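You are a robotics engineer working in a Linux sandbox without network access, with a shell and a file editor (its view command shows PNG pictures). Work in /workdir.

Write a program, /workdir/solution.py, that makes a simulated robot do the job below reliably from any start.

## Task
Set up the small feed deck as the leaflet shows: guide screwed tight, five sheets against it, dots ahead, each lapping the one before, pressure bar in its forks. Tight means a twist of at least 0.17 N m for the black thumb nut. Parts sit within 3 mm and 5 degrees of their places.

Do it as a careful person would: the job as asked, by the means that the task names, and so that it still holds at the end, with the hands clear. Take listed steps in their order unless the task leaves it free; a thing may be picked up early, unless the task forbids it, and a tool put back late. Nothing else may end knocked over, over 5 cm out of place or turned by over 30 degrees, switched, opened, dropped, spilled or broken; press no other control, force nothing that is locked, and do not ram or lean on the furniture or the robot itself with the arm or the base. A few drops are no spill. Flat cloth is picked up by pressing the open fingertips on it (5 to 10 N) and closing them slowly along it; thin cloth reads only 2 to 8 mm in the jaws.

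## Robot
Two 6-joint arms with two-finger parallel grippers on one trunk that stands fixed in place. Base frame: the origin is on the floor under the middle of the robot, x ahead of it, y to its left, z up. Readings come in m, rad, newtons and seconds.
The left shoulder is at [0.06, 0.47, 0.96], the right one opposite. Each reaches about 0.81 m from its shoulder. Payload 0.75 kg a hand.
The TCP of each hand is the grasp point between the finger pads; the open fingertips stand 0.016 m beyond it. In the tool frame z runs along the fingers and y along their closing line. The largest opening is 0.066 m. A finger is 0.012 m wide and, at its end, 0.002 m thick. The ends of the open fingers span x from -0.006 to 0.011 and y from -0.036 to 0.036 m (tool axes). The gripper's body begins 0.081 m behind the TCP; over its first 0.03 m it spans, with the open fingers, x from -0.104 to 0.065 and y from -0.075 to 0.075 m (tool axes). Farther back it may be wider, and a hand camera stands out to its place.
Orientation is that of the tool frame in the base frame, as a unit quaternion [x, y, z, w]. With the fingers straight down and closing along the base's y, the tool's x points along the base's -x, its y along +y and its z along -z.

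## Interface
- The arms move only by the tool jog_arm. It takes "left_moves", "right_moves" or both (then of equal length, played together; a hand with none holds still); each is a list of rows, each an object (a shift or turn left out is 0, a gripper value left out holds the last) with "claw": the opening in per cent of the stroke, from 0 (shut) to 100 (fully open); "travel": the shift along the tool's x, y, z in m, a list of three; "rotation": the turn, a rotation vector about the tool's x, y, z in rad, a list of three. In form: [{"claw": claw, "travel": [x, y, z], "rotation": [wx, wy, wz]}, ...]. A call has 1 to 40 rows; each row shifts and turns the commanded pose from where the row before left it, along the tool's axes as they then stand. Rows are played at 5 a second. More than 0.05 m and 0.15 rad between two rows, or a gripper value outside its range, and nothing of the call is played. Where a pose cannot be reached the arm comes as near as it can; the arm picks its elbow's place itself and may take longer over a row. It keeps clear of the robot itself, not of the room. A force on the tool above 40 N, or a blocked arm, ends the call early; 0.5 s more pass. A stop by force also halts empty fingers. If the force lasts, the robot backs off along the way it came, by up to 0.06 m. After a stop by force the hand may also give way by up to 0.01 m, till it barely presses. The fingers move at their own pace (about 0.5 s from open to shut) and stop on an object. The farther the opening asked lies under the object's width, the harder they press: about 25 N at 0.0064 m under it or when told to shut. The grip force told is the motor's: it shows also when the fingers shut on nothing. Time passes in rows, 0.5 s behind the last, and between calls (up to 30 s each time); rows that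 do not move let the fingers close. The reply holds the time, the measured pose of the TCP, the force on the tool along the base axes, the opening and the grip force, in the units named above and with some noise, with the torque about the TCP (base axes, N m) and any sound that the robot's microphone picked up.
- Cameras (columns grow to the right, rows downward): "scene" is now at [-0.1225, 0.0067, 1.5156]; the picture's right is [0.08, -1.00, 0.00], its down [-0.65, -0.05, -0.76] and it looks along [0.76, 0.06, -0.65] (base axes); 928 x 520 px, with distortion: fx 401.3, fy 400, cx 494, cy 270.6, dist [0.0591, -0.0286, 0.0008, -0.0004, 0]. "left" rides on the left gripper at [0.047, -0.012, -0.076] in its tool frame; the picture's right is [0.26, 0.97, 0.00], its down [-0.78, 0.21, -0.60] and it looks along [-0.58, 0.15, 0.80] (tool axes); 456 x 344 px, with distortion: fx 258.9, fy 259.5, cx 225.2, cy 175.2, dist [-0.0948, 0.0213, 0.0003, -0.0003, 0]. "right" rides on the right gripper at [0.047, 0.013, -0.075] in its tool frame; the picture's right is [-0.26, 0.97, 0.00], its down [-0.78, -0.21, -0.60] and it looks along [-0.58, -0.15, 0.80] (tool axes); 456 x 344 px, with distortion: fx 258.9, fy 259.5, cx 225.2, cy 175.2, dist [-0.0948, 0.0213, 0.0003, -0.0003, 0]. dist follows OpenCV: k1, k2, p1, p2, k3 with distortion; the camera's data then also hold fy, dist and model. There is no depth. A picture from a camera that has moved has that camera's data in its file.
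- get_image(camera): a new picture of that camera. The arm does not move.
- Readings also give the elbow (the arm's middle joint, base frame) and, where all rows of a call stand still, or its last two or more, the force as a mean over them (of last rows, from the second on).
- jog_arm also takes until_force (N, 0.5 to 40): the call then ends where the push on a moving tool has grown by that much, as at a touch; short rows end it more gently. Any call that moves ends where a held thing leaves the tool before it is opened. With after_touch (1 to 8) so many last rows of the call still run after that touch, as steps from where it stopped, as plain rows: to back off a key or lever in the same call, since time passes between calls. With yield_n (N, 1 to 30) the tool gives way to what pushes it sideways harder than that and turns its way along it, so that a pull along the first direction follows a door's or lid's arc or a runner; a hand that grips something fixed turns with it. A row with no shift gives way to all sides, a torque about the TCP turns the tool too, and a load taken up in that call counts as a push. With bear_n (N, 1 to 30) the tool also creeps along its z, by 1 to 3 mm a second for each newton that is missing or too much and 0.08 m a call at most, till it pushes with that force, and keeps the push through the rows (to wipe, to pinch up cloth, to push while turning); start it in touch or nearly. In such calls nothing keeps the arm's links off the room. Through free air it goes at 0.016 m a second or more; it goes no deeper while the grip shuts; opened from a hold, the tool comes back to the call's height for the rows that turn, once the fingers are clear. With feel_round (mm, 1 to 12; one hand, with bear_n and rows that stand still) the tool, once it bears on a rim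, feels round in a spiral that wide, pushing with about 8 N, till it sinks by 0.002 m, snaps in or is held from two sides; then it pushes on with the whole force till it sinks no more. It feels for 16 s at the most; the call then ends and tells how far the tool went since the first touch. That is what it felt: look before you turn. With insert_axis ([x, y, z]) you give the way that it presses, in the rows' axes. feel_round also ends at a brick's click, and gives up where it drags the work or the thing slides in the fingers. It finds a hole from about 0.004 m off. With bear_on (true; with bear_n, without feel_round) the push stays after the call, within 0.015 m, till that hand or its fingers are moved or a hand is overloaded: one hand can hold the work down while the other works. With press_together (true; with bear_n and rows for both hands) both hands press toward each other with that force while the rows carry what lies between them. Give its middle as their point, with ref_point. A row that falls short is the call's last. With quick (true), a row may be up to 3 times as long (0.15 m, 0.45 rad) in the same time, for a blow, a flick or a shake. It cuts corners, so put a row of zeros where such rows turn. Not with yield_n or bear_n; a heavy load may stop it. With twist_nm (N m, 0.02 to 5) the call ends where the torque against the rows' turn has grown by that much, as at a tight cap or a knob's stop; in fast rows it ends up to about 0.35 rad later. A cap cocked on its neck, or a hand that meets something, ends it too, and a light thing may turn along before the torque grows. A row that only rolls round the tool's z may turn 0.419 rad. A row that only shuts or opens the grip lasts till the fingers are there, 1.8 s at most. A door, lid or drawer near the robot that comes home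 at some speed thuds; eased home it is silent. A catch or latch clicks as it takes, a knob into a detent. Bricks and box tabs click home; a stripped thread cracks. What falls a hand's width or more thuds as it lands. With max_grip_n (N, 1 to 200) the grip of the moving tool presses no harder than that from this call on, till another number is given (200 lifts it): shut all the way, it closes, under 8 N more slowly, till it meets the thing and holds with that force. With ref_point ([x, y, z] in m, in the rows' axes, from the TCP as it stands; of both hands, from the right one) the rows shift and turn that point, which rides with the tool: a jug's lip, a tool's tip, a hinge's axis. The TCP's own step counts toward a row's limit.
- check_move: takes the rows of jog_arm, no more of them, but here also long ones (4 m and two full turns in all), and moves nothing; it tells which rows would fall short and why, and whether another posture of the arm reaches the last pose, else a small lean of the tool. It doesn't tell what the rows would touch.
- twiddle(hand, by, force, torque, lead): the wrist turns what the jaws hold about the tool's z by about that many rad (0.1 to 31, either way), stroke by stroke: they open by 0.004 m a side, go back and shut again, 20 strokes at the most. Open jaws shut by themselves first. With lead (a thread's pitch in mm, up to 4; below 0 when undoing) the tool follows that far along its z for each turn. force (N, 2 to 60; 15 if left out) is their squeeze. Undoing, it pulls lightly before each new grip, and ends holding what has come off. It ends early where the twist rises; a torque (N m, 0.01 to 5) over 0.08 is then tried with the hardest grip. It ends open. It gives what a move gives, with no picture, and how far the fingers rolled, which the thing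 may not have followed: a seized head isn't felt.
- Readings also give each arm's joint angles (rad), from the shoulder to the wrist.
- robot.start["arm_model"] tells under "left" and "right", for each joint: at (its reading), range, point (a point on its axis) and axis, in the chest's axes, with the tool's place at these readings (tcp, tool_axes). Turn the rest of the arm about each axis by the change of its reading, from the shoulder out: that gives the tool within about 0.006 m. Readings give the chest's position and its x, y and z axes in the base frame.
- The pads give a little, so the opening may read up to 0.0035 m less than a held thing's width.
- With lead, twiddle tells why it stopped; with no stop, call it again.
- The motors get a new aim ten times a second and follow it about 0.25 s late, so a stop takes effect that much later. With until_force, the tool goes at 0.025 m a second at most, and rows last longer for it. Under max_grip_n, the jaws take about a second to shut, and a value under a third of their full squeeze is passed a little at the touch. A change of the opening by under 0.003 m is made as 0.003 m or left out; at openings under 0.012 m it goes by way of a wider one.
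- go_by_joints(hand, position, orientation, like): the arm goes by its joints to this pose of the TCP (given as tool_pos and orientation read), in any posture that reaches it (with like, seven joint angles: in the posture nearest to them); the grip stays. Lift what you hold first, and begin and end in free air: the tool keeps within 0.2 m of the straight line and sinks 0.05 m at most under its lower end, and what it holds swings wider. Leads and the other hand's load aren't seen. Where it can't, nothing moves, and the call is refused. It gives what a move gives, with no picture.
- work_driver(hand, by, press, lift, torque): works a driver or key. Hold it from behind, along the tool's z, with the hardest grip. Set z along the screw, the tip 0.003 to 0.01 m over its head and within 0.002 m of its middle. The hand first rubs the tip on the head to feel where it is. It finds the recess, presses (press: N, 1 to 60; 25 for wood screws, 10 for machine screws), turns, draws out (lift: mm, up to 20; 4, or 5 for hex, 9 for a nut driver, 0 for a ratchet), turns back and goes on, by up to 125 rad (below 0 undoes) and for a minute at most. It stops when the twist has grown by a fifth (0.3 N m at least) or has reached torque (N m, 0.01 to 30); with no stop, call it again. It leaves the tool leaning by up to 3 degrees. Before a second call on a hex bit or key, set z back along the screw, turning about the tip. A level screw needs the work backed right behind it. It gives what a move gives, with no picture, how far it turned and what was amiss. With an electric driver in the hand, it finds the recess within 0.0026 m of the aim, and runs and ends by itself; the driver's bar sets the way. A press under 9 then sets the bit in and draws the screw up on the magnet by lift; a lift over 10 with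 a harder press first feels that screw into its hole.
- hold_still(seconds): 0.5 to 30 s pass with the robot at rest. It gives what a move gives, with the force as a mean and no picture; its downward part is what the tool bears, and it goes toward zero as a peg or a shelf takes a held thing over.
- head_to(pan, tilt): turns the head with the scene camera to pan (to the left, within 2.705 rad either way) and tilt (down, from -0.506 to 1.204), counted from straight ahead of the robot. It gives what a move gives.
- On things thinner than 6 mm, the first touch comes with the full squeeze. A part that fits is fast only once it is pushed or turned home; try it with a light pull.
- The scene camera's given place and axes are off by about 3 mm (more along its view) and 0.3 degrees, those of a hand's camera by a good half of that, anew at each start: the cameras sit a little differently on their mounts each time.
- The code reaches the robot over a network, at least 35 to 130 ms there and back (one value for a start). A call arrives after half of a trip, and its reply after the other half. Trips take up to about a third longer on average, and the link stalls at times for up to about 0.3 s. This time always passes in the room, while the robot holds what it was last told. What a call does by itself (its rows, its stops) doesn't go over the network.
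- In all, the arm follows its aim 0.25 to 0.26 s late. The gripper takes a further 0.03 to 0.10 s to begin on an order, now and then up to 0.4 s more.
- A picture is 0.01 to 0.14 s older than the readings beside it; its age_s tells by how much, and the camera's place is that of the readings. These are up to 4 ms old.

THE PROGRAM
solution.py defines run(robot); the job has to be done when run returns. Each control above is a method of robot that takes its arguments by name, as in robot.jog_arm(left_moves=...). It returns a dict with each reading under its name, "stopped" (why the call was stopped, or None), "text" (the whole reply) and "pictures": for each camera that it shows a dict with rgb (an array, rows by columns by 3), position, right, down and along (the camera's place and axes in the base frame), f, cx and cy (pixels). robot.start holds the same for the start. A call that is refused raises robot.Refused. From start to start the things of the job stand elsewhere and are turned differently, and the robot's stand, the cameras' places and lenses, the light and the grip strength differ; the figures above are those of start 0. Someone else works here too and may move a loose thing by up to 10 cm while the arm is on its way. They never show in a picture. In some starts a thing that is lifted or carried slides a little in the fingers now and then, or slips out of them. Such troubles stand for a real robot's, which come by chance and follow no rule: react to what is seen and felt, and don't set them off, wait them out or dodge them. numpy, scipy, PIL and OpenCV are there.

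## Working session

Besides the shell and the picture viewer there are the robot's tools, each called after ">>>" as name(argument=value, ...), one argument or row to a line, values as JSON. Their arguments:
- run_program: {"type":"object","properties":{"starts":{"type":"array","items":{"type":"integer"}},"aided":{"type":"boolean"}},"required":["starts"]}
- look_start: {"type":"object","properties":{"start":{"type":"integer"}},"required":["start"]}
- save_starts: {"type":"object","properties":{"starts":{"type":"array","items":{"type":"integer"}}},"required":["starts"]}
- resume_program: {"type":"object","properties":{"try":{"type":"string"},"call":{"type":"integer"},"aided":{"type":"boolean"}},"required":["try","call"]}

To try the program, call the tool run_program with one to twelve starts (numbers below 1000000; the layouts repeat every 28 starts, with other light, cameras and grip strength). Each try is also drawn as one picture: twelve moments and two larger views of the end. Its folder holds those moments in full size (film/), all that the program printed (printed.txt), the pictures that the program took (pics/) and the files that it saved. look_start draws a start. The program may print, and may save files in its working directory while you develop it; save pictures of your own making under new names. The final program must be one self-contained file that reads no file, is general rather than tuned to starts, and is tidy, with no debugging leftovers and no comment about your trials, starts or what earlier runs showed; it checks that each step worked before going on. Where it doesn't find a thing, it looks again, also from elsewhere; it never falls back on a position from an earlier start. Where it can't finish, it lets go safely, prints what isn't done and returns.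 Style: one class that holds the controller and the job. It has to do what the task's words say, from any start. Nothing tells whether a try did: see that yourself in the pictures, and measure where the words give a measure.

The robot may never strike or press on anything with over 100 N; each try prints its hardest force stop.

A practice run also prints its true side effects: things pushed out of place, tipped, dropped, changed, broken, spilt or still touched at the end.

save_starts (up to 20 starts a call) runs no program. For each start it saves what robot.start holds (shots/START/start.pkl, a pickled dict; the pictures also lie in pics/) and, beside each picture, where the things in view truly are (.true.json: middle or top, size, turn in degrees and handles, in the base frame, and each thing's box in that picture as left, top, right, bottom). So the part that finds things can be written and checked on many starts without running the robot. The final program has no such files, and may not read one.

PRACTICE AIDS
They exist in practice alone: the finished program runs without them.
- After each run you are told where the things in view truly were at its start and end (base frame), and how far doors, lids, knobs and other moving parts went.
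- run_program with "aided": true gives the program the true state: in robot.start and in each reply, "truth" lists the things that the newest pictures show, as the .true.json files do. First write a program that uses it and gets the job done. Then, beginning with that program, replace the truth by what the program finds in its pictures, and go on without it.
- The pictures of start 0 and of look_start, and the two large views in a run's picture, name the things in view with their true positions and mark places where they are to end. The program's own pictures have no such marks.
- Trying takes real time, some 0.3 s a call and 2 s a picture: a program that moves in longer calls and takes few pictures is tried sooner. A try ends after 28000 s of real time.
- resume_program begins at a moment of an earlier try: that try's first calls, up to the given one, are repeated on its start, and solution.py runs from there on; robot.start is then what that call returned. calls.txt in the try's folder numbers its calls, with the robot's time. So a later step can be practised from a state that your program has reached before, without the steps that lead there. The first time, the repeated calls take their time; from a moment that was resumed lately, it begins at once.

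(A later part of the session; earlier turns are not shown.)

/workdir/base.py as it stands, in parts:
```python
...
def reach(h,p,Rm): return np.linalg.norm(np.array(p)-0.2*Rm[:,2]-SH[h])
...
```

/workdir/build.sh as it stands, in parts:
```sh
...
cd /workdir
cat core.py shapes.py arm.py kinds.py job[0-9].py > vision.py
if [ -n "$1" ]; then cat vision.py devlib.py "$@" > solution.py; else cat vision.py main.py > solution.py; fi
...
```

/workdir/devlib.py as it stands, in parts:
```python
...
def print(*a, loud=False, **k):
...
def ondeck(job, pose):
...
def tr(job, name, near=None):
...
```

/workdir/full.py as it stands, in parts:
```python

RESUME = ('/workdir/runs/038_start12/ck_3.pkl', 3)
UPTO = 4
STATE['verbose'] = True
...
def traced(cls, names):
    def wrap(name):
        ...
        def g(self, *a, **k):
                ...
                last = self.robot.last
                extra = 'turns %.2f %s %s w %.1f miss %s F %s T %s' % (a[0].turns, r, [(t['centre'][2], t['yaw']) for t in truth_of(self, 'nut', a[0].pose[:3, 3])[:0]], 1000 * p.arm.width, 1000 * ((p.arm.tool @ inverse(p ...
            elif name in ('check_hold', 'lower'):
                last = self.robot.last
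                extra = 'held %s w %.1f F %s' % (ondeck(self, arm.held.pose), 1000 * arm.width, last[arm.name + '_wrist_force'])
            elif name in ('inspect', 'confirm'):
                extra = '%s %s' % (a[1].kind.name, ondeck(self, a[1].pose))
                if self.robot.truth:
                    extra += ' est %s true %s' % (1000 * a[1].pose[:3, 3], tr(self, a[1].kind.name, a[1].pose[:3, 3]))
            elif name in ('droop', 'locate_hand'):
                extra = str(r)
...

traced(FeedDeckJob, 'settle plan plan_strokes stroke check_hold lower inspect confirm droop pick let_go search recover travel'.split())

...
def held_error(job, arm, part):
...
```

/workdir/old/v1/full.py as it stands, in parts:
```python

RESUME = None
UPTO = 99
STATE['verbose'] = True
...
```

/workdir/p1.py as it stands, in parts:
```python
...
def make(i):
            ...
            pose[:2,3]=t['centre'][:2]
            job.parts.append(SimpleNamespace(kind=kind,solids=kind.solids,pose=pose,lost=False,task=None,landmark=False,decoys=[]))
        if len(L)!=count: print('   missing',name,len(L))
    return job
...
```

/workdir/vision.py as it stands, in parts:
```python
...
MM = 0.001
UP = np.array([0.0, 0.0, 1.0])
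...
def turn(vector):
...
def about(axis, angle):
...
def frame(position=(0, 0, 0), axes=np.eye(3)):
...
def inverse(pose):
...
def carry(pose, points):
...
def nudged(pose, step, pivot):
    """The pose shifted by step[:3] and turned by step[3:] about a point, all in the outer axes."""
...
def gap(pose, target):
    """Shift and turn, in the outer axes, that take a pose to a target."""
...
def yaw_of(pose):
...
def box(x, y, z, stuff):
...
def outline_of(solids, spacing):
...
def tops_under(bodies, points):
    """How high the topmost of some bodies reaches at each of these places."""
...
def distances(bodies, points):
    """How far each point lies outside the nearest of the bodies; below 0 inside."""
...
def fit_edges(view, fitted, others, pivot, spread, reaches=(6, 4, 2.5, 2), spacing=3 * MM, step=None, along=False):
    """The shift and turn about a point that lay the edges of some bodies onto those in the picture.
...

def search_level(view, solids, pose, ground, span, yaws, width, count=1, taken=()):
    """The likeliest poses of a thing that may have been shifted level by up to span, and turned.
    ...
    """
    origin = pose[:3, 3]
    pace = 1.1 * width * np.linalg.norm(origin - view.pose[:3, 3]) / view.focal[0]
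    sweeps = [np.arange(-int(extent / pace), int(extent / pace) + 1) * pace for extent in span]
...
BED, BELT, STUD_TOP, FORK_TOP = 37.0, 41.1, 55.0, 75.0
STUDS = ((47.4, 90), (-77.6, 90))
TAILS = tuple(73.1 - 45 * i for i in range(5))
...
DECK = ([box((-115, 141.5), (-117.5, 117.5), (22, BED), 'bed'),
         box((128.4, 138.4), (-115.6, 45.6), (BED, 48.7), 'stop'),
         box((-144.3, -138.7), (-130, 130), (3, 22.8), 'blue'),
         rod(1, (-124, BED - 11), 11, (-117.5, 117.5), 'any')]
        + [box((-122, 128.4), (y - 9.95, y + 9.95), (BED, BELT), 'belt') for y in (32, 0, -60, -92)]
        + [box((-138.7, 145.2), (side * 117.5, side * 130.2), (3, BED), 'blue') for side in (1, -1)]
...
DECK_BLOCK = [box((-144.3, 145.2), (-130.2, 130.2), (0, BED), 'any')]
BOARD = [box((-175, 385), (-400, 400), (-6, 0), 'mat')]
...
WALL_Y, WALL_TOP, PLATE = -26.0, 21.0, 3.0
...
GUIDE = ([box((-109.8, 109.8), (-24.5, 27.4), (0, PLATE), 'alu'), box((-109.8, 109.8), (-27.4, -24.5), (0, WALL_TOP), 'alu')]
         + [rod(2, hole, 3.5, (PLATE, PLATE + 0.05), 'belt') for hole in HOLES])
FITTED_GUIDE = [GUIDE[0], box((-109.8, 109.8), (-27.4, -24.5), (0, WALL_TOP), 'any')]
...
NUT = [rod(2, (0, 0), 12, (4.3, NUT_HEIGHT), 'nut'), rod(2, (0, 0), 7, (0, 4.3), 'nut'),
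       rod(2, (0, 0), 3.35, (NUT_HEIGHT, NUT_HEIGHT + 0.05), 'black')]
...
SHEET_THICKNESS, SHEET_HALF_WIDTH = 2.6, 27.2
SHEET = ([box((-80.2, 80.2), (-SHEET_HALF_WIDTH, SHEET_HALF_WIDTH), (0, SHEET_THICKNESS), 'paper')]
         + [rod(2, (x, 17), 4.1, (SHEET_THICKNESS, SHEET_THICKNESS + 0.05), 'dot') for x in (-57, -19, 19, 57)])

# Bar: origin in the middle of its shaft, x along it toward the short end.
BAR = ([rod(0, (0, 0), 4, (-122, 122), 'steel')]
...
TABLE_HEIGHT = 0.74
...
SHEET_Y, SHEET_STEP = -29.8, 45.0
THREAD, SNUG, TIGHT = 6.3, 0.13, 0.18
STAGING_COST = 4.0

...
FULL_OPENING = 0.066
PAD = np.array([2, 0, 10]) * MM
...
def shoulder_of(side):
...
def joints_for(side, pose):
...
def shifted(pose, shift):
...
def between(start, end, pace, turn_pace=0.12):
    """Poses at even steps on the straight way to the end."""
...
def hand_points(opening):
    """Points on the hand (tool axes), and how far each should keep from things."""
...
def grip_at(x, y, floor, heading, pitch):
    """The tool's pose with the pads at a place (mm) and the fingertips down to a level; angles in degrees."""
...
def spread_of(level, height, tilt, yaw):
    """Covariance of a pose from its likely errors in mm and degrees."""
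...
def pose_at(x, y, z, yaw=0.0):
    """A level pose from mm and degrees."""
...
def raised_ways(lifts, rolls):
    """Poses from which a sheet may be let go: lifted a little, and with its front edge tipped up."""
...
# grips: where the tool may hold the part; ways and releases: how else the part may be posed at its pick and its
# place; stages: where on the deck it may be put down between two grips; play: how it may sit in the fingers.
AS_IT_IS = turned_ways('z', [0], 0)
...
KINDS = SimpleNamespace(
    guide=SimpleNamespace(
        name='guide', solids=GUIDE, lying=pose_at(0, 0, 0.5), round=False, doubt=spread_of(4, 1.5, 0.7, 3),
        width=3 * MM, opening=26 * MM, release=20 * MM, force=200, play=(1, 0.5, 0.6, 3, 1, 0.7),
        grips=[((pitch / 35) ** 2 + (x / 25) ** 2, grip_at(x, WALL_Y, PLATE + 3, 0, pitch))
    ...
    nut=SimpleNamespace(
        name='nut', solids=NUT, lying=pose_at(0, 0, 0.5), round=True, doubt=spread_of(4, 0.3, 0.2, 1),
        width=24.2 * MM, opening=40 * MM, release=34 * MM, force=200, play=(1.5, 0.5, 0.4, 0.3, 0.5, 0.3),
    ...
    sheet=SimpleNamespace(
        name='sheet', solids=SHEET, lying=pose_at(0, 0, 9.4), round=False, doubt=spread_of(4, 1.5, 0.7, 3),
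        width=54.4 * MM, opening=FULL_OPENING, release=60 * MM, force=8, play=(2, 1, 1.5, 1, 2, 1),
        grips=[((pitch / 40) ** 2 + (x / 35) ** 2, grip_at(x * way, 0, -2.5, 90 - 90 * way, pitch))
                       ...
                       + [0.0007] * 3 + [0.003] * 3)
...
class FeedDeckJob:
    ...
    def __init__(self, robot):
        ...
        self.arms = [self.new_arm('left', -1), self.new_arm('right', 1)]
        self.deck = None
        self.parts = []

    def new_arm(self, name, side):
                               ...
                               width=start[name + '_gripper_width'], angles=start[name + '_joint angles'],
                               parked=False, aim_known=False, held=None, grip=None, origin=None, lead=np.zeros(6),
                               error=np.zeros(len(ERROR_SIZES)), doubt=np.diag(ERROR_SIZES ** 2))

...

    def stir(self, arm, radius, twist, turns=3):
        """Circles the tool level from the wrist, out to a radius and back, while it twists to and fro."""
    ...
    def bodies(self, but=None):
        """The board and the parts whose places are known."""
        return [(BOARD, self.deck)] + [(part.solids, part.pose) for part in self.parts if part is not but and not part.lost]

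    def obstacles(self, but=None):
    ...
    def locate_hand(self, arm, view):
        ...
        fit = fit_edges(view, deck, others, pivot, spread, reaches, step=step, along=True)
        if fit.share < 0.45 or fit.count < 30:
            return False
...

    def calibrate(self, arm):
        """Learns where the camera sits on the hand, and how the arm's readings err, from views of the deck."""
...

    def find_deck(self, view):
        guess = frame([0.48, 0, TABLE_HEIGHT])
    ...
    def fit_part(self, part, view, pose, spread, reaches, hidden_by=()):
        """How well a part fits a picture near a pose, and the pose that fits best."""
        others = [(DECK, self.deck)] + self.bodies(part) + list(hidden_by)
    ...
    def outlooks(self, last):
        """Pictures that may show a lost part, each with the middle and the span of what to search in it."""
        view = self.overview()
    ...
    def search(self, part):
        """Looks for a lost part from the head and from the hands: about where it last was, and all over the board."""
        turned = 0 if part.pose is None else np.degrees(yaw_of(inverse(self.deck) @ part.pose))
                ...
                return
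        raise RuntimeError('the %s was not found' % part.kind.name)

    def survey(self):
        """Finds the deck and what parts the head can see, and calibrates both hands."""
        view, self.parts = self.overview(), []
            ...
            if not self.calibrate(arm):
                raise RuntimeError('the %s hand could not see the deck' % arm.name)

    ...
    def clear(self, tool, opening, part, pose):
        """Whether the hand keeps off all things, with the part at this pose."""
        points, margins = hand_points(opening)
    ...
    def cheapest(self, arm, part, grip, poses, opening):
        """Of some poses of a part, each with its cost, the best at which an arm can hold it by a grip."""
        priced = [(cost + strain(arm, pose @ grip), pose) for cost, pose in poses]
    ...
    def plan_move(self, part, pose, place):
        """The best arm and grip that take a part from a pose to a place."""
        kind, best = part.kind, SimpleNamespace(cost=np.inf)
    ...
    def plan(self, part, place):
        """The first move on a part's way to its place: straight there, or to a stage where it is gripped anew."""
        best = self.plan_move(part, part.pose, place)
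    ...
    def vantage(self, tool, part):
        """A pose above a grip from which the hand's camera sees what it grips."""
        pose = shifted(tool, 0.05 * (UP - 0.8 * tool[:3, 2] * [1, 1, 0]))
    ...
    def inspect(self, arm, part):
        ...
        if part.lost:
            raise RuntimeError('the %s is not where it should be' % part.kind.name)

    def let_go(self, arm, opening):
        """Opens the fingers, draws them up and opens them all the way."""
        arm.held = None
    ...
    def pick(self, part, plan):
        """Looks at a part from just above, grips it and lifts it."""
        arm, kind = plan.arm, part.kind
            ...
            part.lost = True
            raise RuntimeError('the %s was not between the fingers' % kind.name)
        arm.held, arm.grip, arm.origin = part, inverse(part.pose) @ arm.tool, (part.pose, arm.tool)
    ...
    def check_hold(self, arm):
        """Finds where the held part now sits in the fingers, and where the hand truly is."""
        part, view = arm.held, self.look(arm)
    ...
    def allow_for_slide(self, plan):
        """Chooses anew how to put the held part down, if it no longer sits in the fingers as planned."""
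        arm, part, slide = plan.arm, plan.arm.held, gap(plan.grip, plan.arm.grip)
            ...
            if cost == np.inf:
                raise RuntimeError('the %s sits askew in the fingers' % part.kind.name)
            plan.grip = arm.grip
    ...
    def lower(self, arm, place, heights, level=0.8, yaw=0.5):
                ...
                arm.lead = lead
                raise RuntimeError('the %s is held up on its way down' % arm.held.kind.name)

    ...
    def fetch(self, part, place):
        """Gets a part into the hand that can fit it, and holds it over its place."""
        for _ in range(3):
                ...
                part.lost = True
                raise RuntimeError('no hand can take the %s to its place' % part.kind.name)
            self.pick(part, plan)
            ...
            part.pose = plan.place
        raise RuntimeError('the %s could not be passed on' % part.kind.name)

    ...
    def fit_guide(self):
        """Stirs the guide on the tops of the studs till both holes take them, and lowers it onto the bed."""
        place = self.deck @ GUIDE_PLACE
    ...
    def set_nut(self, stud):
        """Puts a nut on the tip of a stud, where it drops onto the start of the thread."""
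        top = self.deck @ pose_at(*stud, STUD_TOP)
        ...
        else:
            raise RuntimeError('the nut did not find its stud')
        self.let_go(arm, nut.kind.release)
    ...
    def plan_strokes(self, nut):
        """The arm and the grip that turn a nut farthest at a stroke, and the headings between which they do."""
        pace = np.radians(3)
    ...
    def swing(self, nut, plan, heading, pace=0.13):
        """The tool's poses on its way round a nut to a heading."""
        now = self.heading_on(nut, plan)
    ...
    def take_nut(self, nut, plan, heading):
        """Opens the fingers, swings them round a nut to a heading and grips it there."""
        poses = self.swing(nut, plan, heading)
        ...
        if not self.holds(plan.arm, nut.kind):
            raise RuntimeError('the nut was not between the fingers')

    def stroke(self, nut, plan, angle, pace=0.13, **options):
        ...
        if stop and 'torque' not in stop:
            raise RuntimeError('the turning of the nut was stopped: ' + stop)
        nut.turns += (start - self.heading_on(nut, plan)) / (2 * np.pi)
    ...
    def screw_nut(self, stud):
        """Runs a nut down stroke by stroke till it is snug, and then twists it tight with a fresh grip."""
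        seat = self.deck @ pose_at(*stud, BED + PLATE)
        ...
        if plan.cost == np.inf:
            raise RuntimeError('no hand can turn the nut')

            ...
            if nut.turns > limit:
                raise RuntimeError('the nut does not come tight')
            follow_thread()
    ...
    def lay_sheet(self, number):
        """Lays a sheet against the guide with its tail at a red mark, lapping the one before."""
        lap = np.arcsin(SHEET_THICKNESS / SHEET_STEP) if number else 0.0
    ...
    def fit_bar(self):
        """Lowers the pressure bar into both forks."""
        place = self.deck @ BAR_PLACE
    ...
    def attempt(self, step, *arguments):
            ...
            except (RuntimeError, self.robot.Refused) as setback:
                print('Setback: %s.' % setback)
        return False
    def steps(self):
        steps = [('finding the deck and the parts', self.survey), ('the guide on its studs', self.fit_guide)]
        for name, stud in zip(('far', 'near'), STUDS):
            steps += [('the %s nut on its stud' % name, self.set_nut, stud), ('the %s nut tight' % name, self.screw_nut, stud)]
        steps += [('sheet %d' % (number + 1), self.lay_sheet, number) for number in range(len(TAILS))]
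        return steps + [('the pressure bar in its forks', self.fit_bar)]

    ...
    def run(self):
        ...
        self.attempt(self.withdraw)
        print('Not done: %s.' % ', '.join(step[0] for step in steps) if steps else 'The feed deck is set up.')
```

View /workdir/v/a.png

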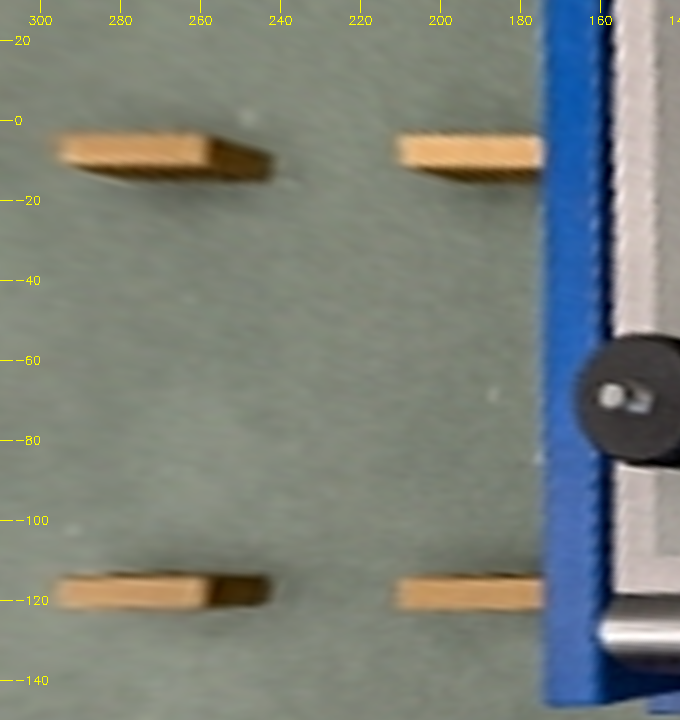

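```bash
cd /workdir && cat > job2.py <<'E'

    # ------------------------------------------------------------ finding the parts

    def fit_part(self, part, view, pose, spread, reaches):
        """How well a part fits a picture near a pose, and the pose that fits best."""
        others = [(DECK, self.deck)] + self.bodies(part)
        fit = fit_edges(view, [(part.solids, pose)], others, pose[:3, 3], spread, reaches, 2 * MM)
        return (fit.share if fit.count >= 20 else 0.0), nudged(pose, fit.step, pose[:3, 3])

    def resting(self, part, pose, view):
        """How a part that a picture shows at this pose would lie on the things under it."""
        middle, axes = pose[:3, 3], about('z', yaw_of(pose))
        sight, outline = middle - view.pose[:3, 3], outline_of(part.solids, 2.5 * MM)
        offsets = (outline - np.clip(outline, -2.5 * MM, 2.5 * MM) * [1, 1, 0]) @ axes.T
        for _ in range(2):
            tops = np.maximum(tops_under([(DECK, self.deck)] + self.bodies(part), middle + offsets), self.ground())
            height, *slopes = linprog([1, *offsets[:, :2].mean(0)], -np.c_[np.ones(len(offsets)), offsets[:, :2]],
                                      offsets[:, 2] - tops, bounds=[(None, None), (-0.7, 0.7), (-0.7, 0.7)]).x
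            middle = middle + sight * (height - middle[2]) / sight[2]
        return frame(middle, turn(np.arctan([slopes[1], -slopes[0], 0])) @ axes)

    def spot(self, part, view, guesses, least):
        """Takes the pose of a part from the best of some guesses, the first by preference, if a picture bears it out."""
        if not guesses:
            return False
        near = is_near(view, guesses[0])
        spread = spread_of(4, 0.5, 0.3, 1) if part.kind.round else spread_of(4, 2, 2 if near else 0.7, 3)
        fits = [self.fit_part(part, view, guess, spread, (7, 5, 3, 2, 2) if near else (3, 2.5, 2, 2)) for guess in guesses]
        share, pose = max(fits, key=lambda fit: fit[0] + 0.04 * (fit is fits[0]))
        rest = self.resting(part, pose, view)
        if abs(rest[2, 3] - pose[2, 3]) < 4 * MM:
            rest_share, rest = self.fit_part(part, view, rest, spread_of(3, 0.3, 0.3, 2), (4, 3, 2, 2))
            share, pose = (rest_share, rest) if rest_share > share - 0.05 else (share, pose)
        if share >= least:
            part.pose, part.lost = pose, False
        return share >= least

    def recognise(self, part, view):
        """Whether a picture from a hand shows a part about where it is thought to lie; notes where exactly."""
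        guesses = search_level(view, part.solids, part.pose, [(DECK, self.deck)] + self.bodies(part), (0.015, 0.015),
                               np.radians([0] if part.kind.round else (0, -3, 3)))
        part.lost = not self.spot(part, view, [part.pose] + guesses, 0.5)
        return not part.lost

    def scan(self, part, view, middle, span, yaws):
        """Guesses for a part that lies within a span of a point, on the board or on the deck."""
        yaws, pose = np.radians([0] if part.kind.round else yaws), self.deck @ part.kind.lying
        pose[:2, 3] = middle[:2]
        taken = [(DECK_BLOCK, self.deck)] + self.bodies(part)[1:]
        guesses = search_level(view, part.solids, pose, [(BOARD, self.deck)], span, yaws, 4, taken + part.decoys)
        if part.pose is not None and distances([(DECK_BLOCK, self.deck)], pose[None, :3, 3]) < 0.08:
            pose = self.deck @ pose_at(0, 0, BELT + 3 - outline_of(part.solids, 1.0)[:, 2].min() / MM)
            for stuff in ('bed', 'belt'):
                ground = [box((-400, 400), (-400, 400), (0, BED), stuff)], self.deck
                guesses += search_level(view, part.solids, pose, [ground], (0.15, 0.15), yaws, 4, part.decoys)
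        return guesses

    def outlooks(self, last):
        """Pictures that may show a lost part, each with the middle and the span of what to search in it."""
        view = self.overview()
        points = [carry(self.deck, [x, y, 0]) for y in (-0.24, 0.24, 0, -0.36) for x in (-0.09, 0.1)]
        if last is not None:
            point = np.r_[last[:2, 3], self.ground() + 0.02]
            yield view, point, (0.12, 0.12)
            yield self.observe(point, 0.16), point, (0.12, 0.12)
        yield view, self.deck[:3, 3], WHOLE_BOARD
        for point in points:
            yield self.observe(point, 0.16), point, (0.12, 0.12)

    def search(self, part):
        """Looks for a lost part from the head and from the hands: about where it last was, and all over the board."""
        turned = 0 if part.pose is None else np.degrees(yaw_of(inverse(self.deck) @ part.pose))
        for view, middle, span in self.outlooks(part.pose):
            guesses = self.scan(part, view, middle, span, (0, -4, 4) if span == WHOLE_BOARD else turned + np.arange(-44, 45, 4))
            if self.spot(part, view, [self.resting(part, guess, view) for guess in guesses] + guesses, 0.68):
                if self.recognise(part, self.observe(part.pose[:3, 3])):
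                    return
                part.decoys.append((NUT, shifted(part.pose, -7 * MM * UP)))
        raise RuntimeError('the %s was not found' % part.kind.name)

    def survey(self):
        """Finds the deck and what parts the head can see, and calibrates both hands."""
        self.deck, self.parts, self.stands = None, [], []
        view = self.find_deck()
        for kind, count in ((KINDS.sheet, 5), (KINDS.bar, 1), (KINDS.guide, 1), (KINDS.nut, 2)):
            for _ in range(count):
                part = SimpleNamespace(kind=kind, solids=kind.solids, pose=None, lost=True, task=None, landmark=False,
                                       decoys=[], bad_grips=[])
                self.parts.append(part)
                self.spot(part, view, self.scan(part, view, self.deck[:3, 3], WHOLE_BOARD, (0, -4, 4)), 0.68)
        self.stands = [(STAND, frame([*part.pose[:2, 3], self.ground()], self.deck[:3, :3]))
                       for part in self.parts if part.kind is KINDS.sheet and not part.lost]
        for arm in self.arms:
            if not self.calibrate(arm):
                raise RuntimeError('the %s hand could not see the deck' % arm.name)

    def lies_at(self, part, place):
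        """Looks, from up to three sides, whether a part that is thought to be near a place lies within its limits."""
        if part.lost or np.linalg.norm(gap(part.pose, place)[:3]) > 0.012:
            return False
        misses = []
        for swing in (0, 0.5, -0.5):
            part.lost = False
            if self.recognise(part, self.observe(part.pose[:3, 3], swing=swing)):
                misses.append(gap(place, part.pose))
                part.pose = nudged(place, np.mean(misses, 0), place[:3, 3])
                excess = misfit(part.kind, part.pose, place)
                if excess < 1 or excess > 2.5 or len(misses) > 1:
                    return excess < 1
        part.lost = not misses
        return False

    def confirm(self, part, place):
        part.pose = place
        if not self.lies_at(part, place):
            raise RuntimeError('the %s does not lie at its place' % part.kind.name)

    # ------------------------------------------------------------ planning

    def clear(self, tool, opening, part, pose):
        """Whether the hand keeps off all things, with the part at this pose."""
        points, margins = hand_points(opening)
        itself = [] if any(arm.held is part for arm in self.arms) else [(part.solids, pose)]
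        return bool(np.all(distances(self.obstacles(part) + itself, carry(tool, points)) > margins))

    def cheapest(self, arm, part, grip, poses, opening):
        """Of some poses of a part, each with its cost, the best at which an arm can hold it by a grip."""
        priced = [(cost + strain(arm, pose @ grip), pose) for cost, pose in poses]
        for cost, pose in sorted(priced, key=lambda pair: pair[0]):
            if cost < np.inf and self.clear(pose @ grip, opening, part, pose):
                return cost, pose
        return np.inf, None

    def plan_move(self, part, pose, place):
        """The best arm and grip that take a part from a pose to a place."""
        kind, best = part.kind, SimpleNamespace(cost=np.inf)
        starts, ends = [(cost, pose @ way) for cost, way in kind.ways], [(cost, place @ way) for cost, way in kind.releases]
        for cost, grip in sorted(kind.grips, key=lambda pair: pair[0]):
            cost += sum(2.0 for bad in part.bad_grips if np.linalg.norm(gap(bad, grip)[:3]) < 5 * MM)
            for arm in self.arms:
                first, start = self.cheapest(arm, part, grip, starts, kind.opening) if cost < best.cost else (np.inf, None)
                if cost + first < best.cost:
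                    second, end = self.cheapest(arm, part, grip, ends, kind.release)
                    if cost + first + second < best.cost:
                        best = SimpleNamespace(cost=cost + first + second, arm=arm, grip=grip, start=start, end=end,
                                               place=place, staged=False)
        return best

    def plan(self, part, place):
        """The first move on a part's way to its place: straight there, or to a stage where it is gripped anew."""
        best = self.plan_move(part, part.pose, place)
        for stage in [self.deck @ stage for stage in part.kind.stages]:
            outline = carry(stage, outline_of(part.solids, 10 * MM))
            if best.cost > STAGING_COST and distances(self.bodies(part)[1:], outline).min() > 4 * MM:
                first = self.plan_move(part, part.pose, stage)
                first.cost += STAGING_COST
                first.cost += self.plan_move(part, stage, place).cost if first.cost < best.cost else 0
                if first.cost < best.cost:
                    best, first.staged = first, True
        return best

    def part_for(self, task, kind, place):
        """The part that was chosen for a task, at first the spare one that is easiest to bring there; found if lost."""
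        if not any(part.task == task for part in self.parts):
            spare = [part for part in self.parts if part.kind is kind and part.task is None]
            min(spare, key=lambda part: np.inf if part.lost else min(self.plan_move(part, part.pose, place).cost, 99)).task = task
        part = next(part for part in self.parts if part.task == task)
        if part.lost:
            self.search(part)
        return part

    # ------------------------------------------------------------ picking up and putting down

    def set_opening(self, arm, opening, **options):
        return self.play(arm, [opening], **options)

    def vantage(self, tool, part):
        """A pose above a grip from which the hand's camera sees what it grips."""
        pose = shifted(tool, 0.05 * (UP - 0.8 * tool[:3, 2] * [1, 1, 0]))
        return pose if self.clear(shifted(pose, -0.01 * UP), FULL_OPENING, part, part.pose) else shifted(tool, 0.05 * UP)

    def let_go(self, arm, opening):
        """Opens the fingers, draws them up and opens them all the way."""
        arm.held = None
        self.set_opening(arm, opening)
        self.follow(arm, between(arm.tool, shifted(arm.tool, 0.05 * UP), 0.012) + [FULL_OPENING])

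    def come_down(self, arm, target, opening):
        """Takes the empty hand, with this opening, down to a pose from just above it."""
        self.follow(arm, [opening] + between(arm.tool, shifted(target, 0.02 * UP), 0.02))
        self.settle(arm, shifted(target, 0.018 * UP), 1.5, 3, 1.5)
        self.go(arm, shifted(target, 0.003 * UP), 0.007)
        self.reach(arm, target, 1.0, 0.8, 1.0)

    def pick(self, part, plan):
        """Looks at a part from just above, grips it and lifts it."""
        arm, kind = plan.arm, part.kind
        part.pose = plan.start
        self.travel(arm, self.vantage(part.pose @ plan.grip, part))
        view = self.look(arm)
        self.locate_hand(arm, view)
        if not self.recognise(part, view):
            raise RuntimeError('the %s is not where it should be' % kind.name)
        part.bad_grips.append(plan.grip)
        self.come_down(arm, part.pose @ plan.grip, kind.opening)
        spread = spread_of(1.5, 0.3 if kind.round else 1.5, 0.3, 0.7)
        share, pose = self.fit_part(part, self.look(arm), part.pose, spread, (5, 3, 2, 2))
        if share > 0.35:
            part.pose = pose
            self.reach(arm, part.pose @ plan.grip, 1.0, 0.8, 1.0)
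        spare = carry(inverse(part.pose) @ arm.tool, hand_points(kind.opening)[0])[:, 2].min()
        if kind is KINDS.sheet and spare > 0:
            self.steer(arm, [joints_to(arm, shifted(arm.tool, -(spare + 1.2 * MM) * UP))])
        if share > 0.35 or kind.round:
            self.set_opening(arm, 0.0, max_grip_n=kind.force)
        if not self.holds(arm, kind):
            part.lost = True
            raise RuntimeError('the %s was not between the fingers' % kind.name)
        part.bad_grips.pop()
        arm.held, arm.grip, arm.origin = part, inverse(part.pose) @ arm.tool, (part.pose, arm.tool)
        self.go(arm, shifted(arm.tool, 0.025 * UP), 0.008)

    def check_hold(self, arm):
        """Finds where the held part now sits in the fingers, and where the hand truly is."""
        part, view = arm.held, self.look(arm)
        self.locate_hand(arm, view)
        axes, pivot = np.kron(np.eye(2), part.pose[:3, :3]), carry(arm.tool, PAD)
        play, slide = (axes @ np.diag((np.array(sizes) * np.repeat([MM, np.pi / 180], 3)) ** 2) @ axes.T
                       for sizes in (part.kind.play, np.maximum(part.kind.play, (5, 0, 5, 0, 8, 0))))
        usual, slid = (fit_edges(view, [(part.solids, part.pose)], [(DECK, self.deck)] + self.bodies(part), pivot, spread,
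                                 reaches, 2 * MM)
                       for spread, reaches in ((play, (6, 4, 3, 2, 2)), (slide, (22, 16, 12, 8, 5, 3, 2, 2))))
        fit = slid if slid.share > usual.share + 0.15 and slid.count > max(usual.count, 60) else usual
        if fit.count >= 15:
            part.pose = nudged(part.pose, fit.step, pivot)
            arm.grip = inverse(part.pose) @ arm.tool

    def allow_for_slide(self, plan):
        """Chooses anew how to put the held part down, if it no longer sits in the fingers as planned."""
        arm, part, slide = plan.arm, plan.arm.held, gap(plan.grip, plan.arm.grip)
        if np.linalg.norm(slide[:3]) > 5 * MM or np.linalg.norm(slide[3:]) > 0.08:
            ends = [(cost, plan.place @ way) for cost, way in part.kind.releases]
            cost, plan.end = self.cheapest(arm, part, arm.grip, ends, part.kind.release)
            if cost == np.inf:
                raise RuntimeError('the %s sits askew in the fingers' % part.kind.name)
            plan.grip = arm.grip
            self.travel(arm, shifted(plan.end @ arm.grip, 0.032 * UP))

    def lower(self, arm, place, heights, level=0.8, yaw=0.5, prying=0.7):
        """Takes the held part down through these heights (mm) over a place; tells whether nothing held it up.

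        A part that is held up stops the hand, or pries the fingers apart by more than prying (mm).
        """
        lead = arm.lead
        for height in heights:
            target = shifted(place @ arm.grip, height * MM * UP)
            self.settle(arm, target, level, 1.0, yaw, tries=2)
            short = np.linalg.norm(gap(arm.tool, target)[:3]) > 4.5 * MM and not self.settle(arm, target, 3, 3, 2, tries=2)
            if short or arm.width > arm.grip_width + prying * MM:
                arm.lead = lead
                self.steer(arm, [joints_for(arm.side, arm.read)])
                return False
        return True

    def insert(self, arm, place, heights, *limits):
        if not self.lower(arm, place, heights, *limits):
            raise RuntimeError('the %s is held up on its way down' % arm.held.kind.name)

    def put_down(self, arm, pose):
        """Lowers the held part to a pose, or till it meets what is under it, and lets go."""
        part = arm.held
        self.lower(arm, pose, (18, 12, 7, 3, 0.5), 1.2, 1.0)
        self.let_go(arm, part.kind.release)

    def fetch(self, part, place):
        """Gets a part into the hand that can fit it, and holds it over its place."""
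        for _ in range(3):
            plan = self.plan(part, place)
            if plan.cost == np.inf:
                part.lost = True
                raise RuntimeError('no hand can take the %s to its place' % part.kind.name)
            self.pick(part, plan)
            plan.arm.grip_width = plan.arm.width
            self.travel(plan.arm, shifted(plan.end @ plan.arm.grip, 0.032 * UP))
            self.check_hold(plan.arm)
            self.allow_for_slide(plan)
            if not plan.staged:
                return plan
            self.put_down(plan.arm, plan.end)
            part.pose = plan.place
        raise RuntimeError('the %s could not be passed on' % part.kind.name)
E
cat > job3.py <<'E'

    # ------------------------------------------------------------ the guide

    def fit_guide(self):
        """Stirs the guide on the tops of the studs till both holes take them, and lowers it onto the bed."""
        place = self.deck @ GUIDE_PLACE
        guide = self.part_for('guide', KINDS.guide, place)
        if not self.lies_at(guide, place):
            guide.solids = GUIDE
            arm = self.fetch(guide, place).arm
            aim = place @ pose_at((0, 0, 2, -2)[self.setbacks % 4], 0, 0)
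            self.insert(arm, aim, (26, 23, 20.5, 18), 0.8, 0.4, 1.5)
            for height, radius in ((16, 2.0), (14.5, 3.0), (13, 3.5)):
                self.stir(arm, radius * MM, 0.012)
                self.insert(arm, aim, [height], 1.5, 0.8, 2.0)
            self.insert(arm, place, (10, 7, 4, 0.5), 2.0, 1.0)
            self.let_go(arm, guide.kind.release)
            guide.solids = FITTED_GUIDE
            self.confirm(guide, place)
        guide.solids, guide.pose = FITTED_GUIDE, place

    # ------------------------------------------------------------ the nuts

    def set_nut(self, stud):
        """Puts a nut on the tip of a stud, where it drops onto the start of the thread."""
        top, start = self.deck @ pose_at(*stud, STUD_TOP), self.deck @ pose_at(*stud, BED + PLATE + THREAD)
        nut = self.part_for(stud, KINDS.nut, top)
        nut.turns = 0.0
        if self.lies_at(nut, start):
            return
        plan = self.fetch(nut, top)
        arm = plan.arm

        def sunk():
            return (top[2, 3] - nut.pose[2, 3]) / MM

        for _ in range(4):
            self.go(arm, shifted(plan.end @ arm.grip, 0.012 * UP), 0.01)
            self.check_hold(arm)
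            self.insert(arm, plan.end, (9, 6, 3), 0.6, 3)
            self.steer(arm, [joints_to(arm, shifted(arm.tool, -depth * MM * UP)) for depth in (3, 6, 9)])
            if sunk() < 4:
                down = (-UP @ arm.tool[:3, :3]).tolist()
                self.play(arm, [arm.aim] * 5, bear_n=5, feel_round=4, insert_axis=down)
                self.forget_aim(arm)
            if sunk() >= 4:
                break
        else:
            raise RuntimeError('the nut did not find its stud')
        self.let_go(arm, nut.kind.release)
        self.confirm(nut, start)

    def plan_strokes(self, nut):
        """The arm and the grip that turn a nut farthest at a stroke, and the headings between which they do."""
        pace = np.radians(3)
        best, headings = SimpleNamespace(cost=np.inf), np.arange(-70, 71) * pace
        for arm in self.arms:
            outward = nut.pose[:3, 3] - shoulder_of(arm.side)
            middle = np.argmin(np.abs(headings - np.arctan2(outward[1], outward[0]) + yaw_of(nut.pose)))
            for pitch, floor in STROKE_GRIPS:
                grip, ends = grip_at(-2 if pitch == 0 else 0, 0, floor, 0, pitch), []
                for way in (1, -1):
                    count = 0
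                    for heading in headings[middle::way][:42 if pitch == 0 else 23]:
                        tool = nut.pose @ frame(axes=about('z', heading)) @ grip
                        if strain(arm, tool) == np.inf or not self.clear(tool, nut.kind.release, nut, nut.pose):
                            break
                        count += 1
                    ends.append(headings[middle] + way * pace * (count - 1))
                cost = 230 / (ends[0] - ends[1]) + 2 * pitch + 20 * floor if ends[0] > ends[1] + 0.4 else np.inf
                if cost < best.cost:
                    best = SimpleNamespace(cost=cost, arm=arm, grip=grip, first=ends[0], last=ends[1])
        return best

    def swing(self, nut, plan, heading, pace=0.13):
        """The tool's poses on its way round a nut to a heading."""
        now = self.heading_on(nut, plan)
        return [nut.pose @ frame(axes=about('z', angle)) @ plan.grip
                for angle in np.linspace(now, heading, int(abs(heading - now) / pace) + 2)[1:]]

    @staticmethod
    def heading_on(nut, plan):
        middle = (plan.first + plan.last) / 2
        return middle + yaw_of(frame(axes=about('z', -middle)) @ inverse(nut.pose) @ plan.arm.tool @ inverse(plan.grip))

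    def take_nut(self, nut, plan, heading):
        """Opens the fingers, swings them round a nut to a heading and grips it there."""
        for _ in range(3):
            poses = self.swing(nut, plan, heading)
            self.follow(plan.arm, [nut.kind.release] + poses)
            self.reach(plan.arm, poses[-1], 1.6, 1.6, 4)
            self.set_opening(plan.arm, 0.0, max_grip_n=nut.kind.force)
            if self.holds(plan.arm, nut.kind):
                return
        raise RuntimeError('the nut was not between the fingers')

    def stroke(self, nut, plan, angle, pace=0.13, **options):
        """Turns the gripped nut clockwise by up to this angle; gives the twist at the end, or None after a stop."""
        start = self.heading_on(nut, plan)
        poses = self.swing(nut, plan, max(start - angle, plan.last), pace)
        reply = self.steer(plan.arm, [joints_to(plan.arm, pose) for pose in poses], **options)[0]
        if reply['stopped'] and 'torque' not in reply['stopped']:
            raise RuntimeError('the turning of the nut was stopped: ' + reply['stopped'])
        nut.turns += (start - self.heading_on(nut, plan)) / (2 * np.pi)
        return None if reply['stopped'] else reply[plan.arm.name + '_wrist_torque'][2]

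    def screw_nut(self, stud):
        """Runs a nut down stroke by stroke till it is snug, and then twists it tight with a fresh grip."""
        seat = self.deck @ pose_at(*stud, BED + PLATE)
        nut = next(part for part in self.parts if part.task == stud)
        nut.pose, nut.lost = seat, False
        plan = self.plan_strokes(nut)
        if plan.cost == np.inf:
            raise RuntimeError('no hand can turn the nut')

        def follow_thread():
            nut.pose = shifted(seat, max(THREAD - nut.turns, 1) * MM * UP)

        follow_thread()
        arm, start = plan.arm, nut.pose @ frame(axes=about('z', plan.first)) @ plan.grip
        self.travel(arm, self.vantage(start, nut))
        self.locate_hand(arm, self.look(arm))
        self.come_down(arm, start, nut.kind.release)
        friction, twist, limit = [0.08], 0.0, max(nut.turns + 0.7, THREAD + 1.7)
        while twist < TIGHT or nut.turns < THREAD - 1:
            if nut.turns > limit:
                raise RuntimeError('the nut does not come tight')
            follow_thread()
            self.take_nut(nut, plan, plan.first)
            twist, idle = 0.0, self.stroke(nut, plan, 2 * np.pi, twist_nm=SNUG)
            if idle is None:
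                self.take_nut(nut, plan, min(max(self.heading_on(nut, plan), plan.last + 0.7), plan.first))
                twist = (self.stroke(nut, plan, 0.5, 0.05) or 0.0) - np.median(friction)
            elif nut.turns < THREAD - 1:
                friction.append(idle)
        self.let_go(arm, nut.kind.release)
        self.confirm(nut, seat)
        nut.pose, nut.landmark = seat, True

    # ------------------------------------------------------------ the sheets and the bar

    def sheet_place(self, number):
        """Against the guide, with the tail at a red mark and the front edge on the sheet before."""
        lap = np.degrees(np.arcsin(SHEET_THICKNESS / SHEET_STEP)) if number else 0.0
        return self.deck @ pose_at(TAILS[number] + SHEET_HALF_WIDTH, SHEET_Y, BELT, -90) @ raised_ways([0], [lap])[0][1]

    def push_sheet(self, sheet, place):
        """Pushes a sheet that lies a little short of its place ahead by its tail, with the shut fingertips."""
        short, aside = (inverse(self.deck)[:3, :3] @ gap(sheet.pose, place)[:3])[:2]
        if sheet.lost or not 1.2 * MM < short < 0.012 or abs(aside) > 2.4 * MM or abs(gap(sheet.pose, place)[5]) > 0.06:
            return False
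        level = frame([*sheet.pose[:2, 3], self.ground() + BELT * MM], about('z', yaw_of(sheet.pose)))
        options = [(cost + strain(arm, level @ tip), arm, level @ tip) for cost, tip in PUSH_TIPS for arm in self.arms
                   if self.clear(level @ tip, 0.0, sheet, sheet.pose)]
        cost, arm, start = min(options, key=lambda option: option[0], default=(np.inf, None, None))
        if cost == np.inf:
            return False
        self.travel(arm, self.vantage(start, sheet))
        self.locate_hand(arm, self.look(arm))
        self.come_down(arm, start, 0.0)
        for left in (2.5, 1.0, 0.0):
            end = shifted(start, (PUSH_GAP * MM + short - left * MM) * self.deck[:3, 0])
            self.settle(arm, end, (0.5, 2), 1.5, 2, tries=3)
        self.go(arm, start, 0.004)
        self.let_go(arm, 0.0)
        sheet.pose = place
        return True

    def lay_sheet(self, number):
        """Lays a sheet against the guide with its tail at a red mark, lapping the one before."""
        place = self.sheet_place(number)
        sheet = self.part_for(number, KINDS.sheet, place)
        if self.lies_at(sheet, place):
            return
        if self.push_sheet(sheet, place):
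            return self.confirm(sheet, place)
        plan = self.fetch(sheet, place)
        arm, aside = plan.arm, shifted(plan.end, -2 * MM * self.deck[:3, 1])
        self.insert(arm, aside, (20, 12, 6), 1.2, 0.8, 2)
        self.check_hold(arm)
        self.insert(arm, aside, [1.5], 1.0, 0.6, 2)
        self.reach(arm, plan.end @ arm.grip, (0.6, 1.0), 1.4, 0.6)
        self.let_go(arm, sheet.kind.release)
        self.confirm(sheet, place)

    def fit_bar(self):
        """Lowers the pressure bar into both forks."""
        place = self.deck @ BAR_PLACE
        bar = self.part_for('bar', KINDS.bar, place)
        if self.lies_at(bar, place):
            return
        plan = self.fetch(bar, place)
        self.insert(plan.arm, plan.end, (26, 20), 0.8, 0.3)
        self.check_hold(plan.arm)
        self.insert(plan.arm, plan.end, (17, 14), 0.7, 0.3)
        self.insert(plan.arm, plan.end, (10, 6, 3, 1), 1.2, 0.5)
        self.let_go(plan.arm, bar.kind.release)
        self.confirm(bar, place)

    # ------------------------------------------------------------ the whole job

    def free_hands(self):
        """Puts back what a hand still holds, and draws the hands up."""
        for arm in self.arms:
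            if arm.held:
                pose, tool = arm.origin
                self.go(arm, shifted(arm.tool, 0.03 * UP), 0.01)
                self.travel(arm, shifted(tool, 0.03 * UP))
                arm.grip = inverse(pose) @ tool
                self.put_down(arm, shifted(pose, 2 * MM * UP))
            elif arm.tool[2, 3] < self.ground() + 0.1:
                self.let_go(arm, min(arm.width + 0.016, FULL_OPENING))

    def attempt(self, step, *arguments):
        """Tries a step till it works; after a setback it first frees the hands and looks at the deck anew."""
        for self.setbacks in range(ATTEMPTS):
            try:
                if self.setbacks:
                    self.free_hands()
                    self.find_deck()
                step(*arguments)
                return True
            except (RuntimeError, self.robot.Refused) as setback:
                print('Setback: %s.' % setback)
        return False

    def steps(self):
        steps = [('finding the deck and the parts', self.survey), ('the guide on its studs', self.fit_guide)]
        for name, stud in zip(('far', 'near'), STUDS):
            steps += [('the %s nut on its stud' % name, self.set_nut, stud), ('the %s nut tight' % name, self.screw_nut, stud)]
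        steps += [('sheet %d' % (number + 1), self.lay_sheet, number) for number in range(len(TAILS))]
        return steps + [('the pressure bar in its forks', self.fit_bar)]

    def withdraw(self):
        self.free_hands()
        for arm in self.arms:
            if not arm.parked:
                self.park(arm)

    def run(self):
        steps = self.steps()
        while steps and self.attempt(*steps[0][1:]):
            steps.pop(0)
        self.attempt(self.withdraw)
        print('Not done: %s.' % ', '.join(step[0] for step in steps) if steps else 'The feed deck is set up.')
E
python3 - <<'E'
def sub(f,a,b,n=1):
    s=open(f).read(); assert s.count(a)>=1,(f,a); assert n!=1 or s.count(a)==1,(f,a,s.count(a)); open(f,'w').write(s.replace(a,b))
sub('core.py','def search_level(view, solids, pose, ground, span, yaws, width, count=1, taken=()):','''def is_near(view, pose):
    return np.linalg.norm(pose[:3, 3] - view.pose[:3, 3]) < 0.5


def search_level(view, solids, pose, ground, span, yaws, count=1, taken=(), width=None):''')
sub('core.py','''    origin = pose[:3, 3]
    pace''','''    origin, width = pose[:3, 3], width or (3.0 if is_near(view, pose) else 1.5)
    pace''')
sub('shapes.py','''# Bar: origin''','''STAND = [box((x - 4, x + 4), (-18, 18), (0, 8.6), 'any') for x in (-55, 55)]

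# Bar: origin''')
sub('shapes.py','''for x in (-57, -19, 19, 57)])

STAND''','''for x in (-57, -19, 19, 57)])
STAND''')
sub('shapes.py','''STAGING_COST = 4.0''','''STAGING_COST, ATTEMPTS = 4.0, 9
WHOLE_BOARD = (0.22, 0.45)''')
s=open('kinds.py').read()
s=s.replace("round=False, doubt=spread_of(4, 1.5, 0.7, 3),","round=False, limits=(4, 3, 2.5),",1)
s=s.replace("round=True, doubt=spread_of(4, 0.3, 0.2, 1),","round=True, limits=(4, 3, 180),",1)
s=s.replace("round=False, doubt=spread_of(4, 1.5, 0.7, 3),","round=False, limits=(2.2, 2.5, 3.5),",1)
s=s.replace("round=False, doubt=spread_of(4, 1.5, 0.7, 3),","round=False, limits=(3.5, 3, 1.5),",1)
s=s.replace("pose_at(0, 0, 9.4)","pose_at(0, 0, 8.8)").replace("release=60 * MM","release=FULL_OPENING")
s=s.replace("# place; stages: where on the deck it may be put down between two grips; play: how it may sit in the fingers.","# place; stages: where on the deck it may be put down between two grips; play: how it may sit in the fingers;\n# limits: how far it may be seen off its place (level and height in mm, turn in degrees).")
s+='''
# Where the shut fingertips stand behind the tail of a sheet before they push it, and the gap to it (mm).
PUSH_GAP = 4.0
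PUSH_TIPS = [((pitch / 30) ** 2, grip_at(0, -SHEET_HALF_WIDTH - PUSH_GAP - 3, -2, heading, pitch))
             for heading in (0, 180) for pitch in (0, 12, 22, 32, 40)]


def misfit(kind, pose, place):
    """How far a part lies from its place, as a share of its limits."""
    miss, axes = gap(place, pose), 1 if kind is KINDS.bar else 3
    turned = np.arccos(np.clip((pose[:3, :axes] * place[:3, :axes]).sum(0).min(), -1, 1))
    return max(np.array([np.hypot(*miss[:2]) / MM, abs(miss[2]) / MM, np.degrees(turned)]) / kind.limits)
'''
open('kinds.py','w').write(s)
sub('job1.py','''        self.deck = None
        self.parts = []
''','''        self.deck, self.deck_seen = None, None
        self.parts, self.stands = [], []
        self.setbacks = 0
''')
sub('job1.py',"held=None, grip=None, origin=None, lead=np.zeros(6),\n                               error=","held=None, grip=None, grip_width=None, origin=None,\n                               lead=np.zeros(6), error=")
sub('job1.py','''    def stir(self''','''    def reach(self, arm, target, *limits):
        """Settles the tool at a target that it has to get to."""
        lead = arm.lead
        if not self.settle(arm, target, *limits, tries=10) and np.linalg.norm(gap(arm.tool, target)[:3]) > 3 * MM:
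            arm.lead = lead
            self.steer(arm, [joints_for(arm.side, arm.read)])
            raise RuntimeError('the %s hand does not get where it should' % arm.name)

    def stir(self''')
sub('job1.py','''        """The board and the parts whose places are known."""
        return [(BOARD, self.deck)] + [(part.solids, part.pose) for part in self.parts if part is not but and not part.lost]
''','''        """The board, the stands of the sheets, and the parts whose places are known."""
        parts = [(part.solids, part.pose) for part in self.parts if part is not but and not part.lost]
        return [(BOARD, self.deck)] + self.stands + parts
''')
sub('job1.py',"if fit.share < 0.45 or fit.count < 30:","if fit.share < 0.58 or fit.count < 30:")
sub('job1.py','''    def calibrate(self, arm):''','''    def observe(self, point, height=0.125, swing=0.0):
        """A picture of a point from the nearer hand; the one that is out already counts as a little nearer."""
        arm = min(self.arms, key=lambda arm: np.linalg.norm(point - shoulder_of(arm.side)) + 0.1 * arm.parked)
        self.travel(arm, self.viewpoint(arm, point, height, swing))
        view = self.look(arm)
        self.locate_hand(arm, view)
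        return view

    def calibrate(self, arm):''')
s=open('job1.py').read()
a=s.index('    def find_deck(self, view):')
s=s[:a]+'''    def deck_in(self, view):
        """The pose of the deck in a picture from the head, or None."""
        guess, best = frame([0.48, 0, TABLE_HEIGHT]), (0, None)
        for pose in search_level(view, DECK, guess, [], (0.2, 0.3), np.radians([0, -5, 5, -10, 10]), 3, width=2.0):
            fit = fit_edges(view, [(DECK, pose)], [(BOARD, pose)] + self.parts_on_deck(pose), pose[:3, 3],
                            spread_of(20, 15, 0.2, 4), (5, 4, 3, 2, 2), 6 * MM, along=True)
            if fit.share > 0.45 and fit.count > best[0]:
                found = nudged(pose, fit.step, pose[:3, 3])
                best = fit.count, frame(found[:3, 3], about('z', yaw_of(found)))
        return best[1]

    def on_deck(self):
        known = [part for part in self.parts if not part.lost]
        return [part for part in known if distances([(DECK_BLOCK, self.deck)], part.pose[None, :3, 3]) < 0.035
                and part.pose[2, 3] > self.ground() + 0.03]

    def parts_on_deck(self, deck):
        return [(part.solids, deck @ inverse(self.deck) @ part.pose) for part in self.on_deck()]

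    def find_deck(self):
        """Finds the deck from the head, if need be with the head turned; what lies on a shifted deck goes along."""
        for pan, tilt in ((0.0, 0.95), (0.2, 0.85), (-0.2, 1.05)):
            view = self.overview(pan, tilt)
            deck = self.deck_in(view)
            if deck is None:
                continue
            if self.deck is None:
                self.deck = deck
            elif np.linalg.norm(gap(self.deck, deck)[:2]) > 0.012 or abs(gap(self.deck, deck)[5]) > 0.04:
                deck[2, 3] = self.ground()
                for part in self.on_deck():
                    part.pose = deck @ inverse(self.deck) @ part.pose
                self.deck = deck
                for arm in self.arms:
                    arm.doubt = arm.doubt + np.diag(ERROR_SIZES ** 2 * (np.arange(len(ERROR_SIZES)) >= 6))
            return view
        raise RuntimeError('the deck was not found')
'''
s=s.replace("self.deck, self.deck_seen = None, None","self.deck = None")
open('job1.py','w').write(s)
sub('p1.py',"landmark=False,decoys=[]","landmark=False,decoys=[],bad_grips=[]")
s=open('full.py').read()
s=s.replace("RESUME = ('/workdir/runs/038_start12/ck_3.pkl', 3)","RESUME = None\nDROPS = {}").replace("UPTO = 4","UPTO = 99")
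s=s.replace("'settle plan plan_strokes stroke check_hold lower inspect confirm droop pick let_go search recover travel'","'settle plan plan_strokes stroke check_hold lower recognise lies_at pick let_go search free_hands travel push_sheet'")
s=s.replace('''            elif name in ('inspect', 'confirm'):
                extra = '%s %s' % (a[1].kind.name, ondeck(self, a[1].pose))
                if self.robot.truth:
                    extra += ' est %s true %s' % (1000 * a[1].pose[:3, 3], tr(self, a[1].kind.name, a[1].pose[:3, 3]))
''','''            elif name in ('recognise', 'lies_at', 'search', 'push_sheet') and a[0].pose is not None:
                extra = '%s %s %s' % (r, a[0].kind.name, ondeck(self, a[0].pose))
                if self.robot.truth:
                    e = held_error(self, None, a[0])
                    extra += ' err %s' % (e if e is None else e.round(1))
''').replace("extra = 'held %s w","extra = str(r) + ' held %s w")
open('full.py','w').write(s)
E
./build.sh full.py && python3 -m pyflakes vision.py; timeout 500 python3 p1.py "[12,15]"
```

```text
1852 solution.py
12 [ 575. -100.] G r1.4/29 N r4.7/42 [l p52 36] N r0.9/19 [r p25 117] S l13.5/41S>r5.5/37 S l9.1/41S>r1.7/34 S l8.3/41S>r0.6/17 S l7.1/45 S l3.8/41 B r2.7/48 11s
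15 [377.  50.] G r4.1/0S>l0.1/0 N r3.8/35 [l p0 246] N r2.2/29 [l p0 246] S l0.9/15 S l0.4/8 S l0.4/8 S l0.4/8 S l0.4/8 B r1.0/25 6s
python3.13: No module named pyflakes
```

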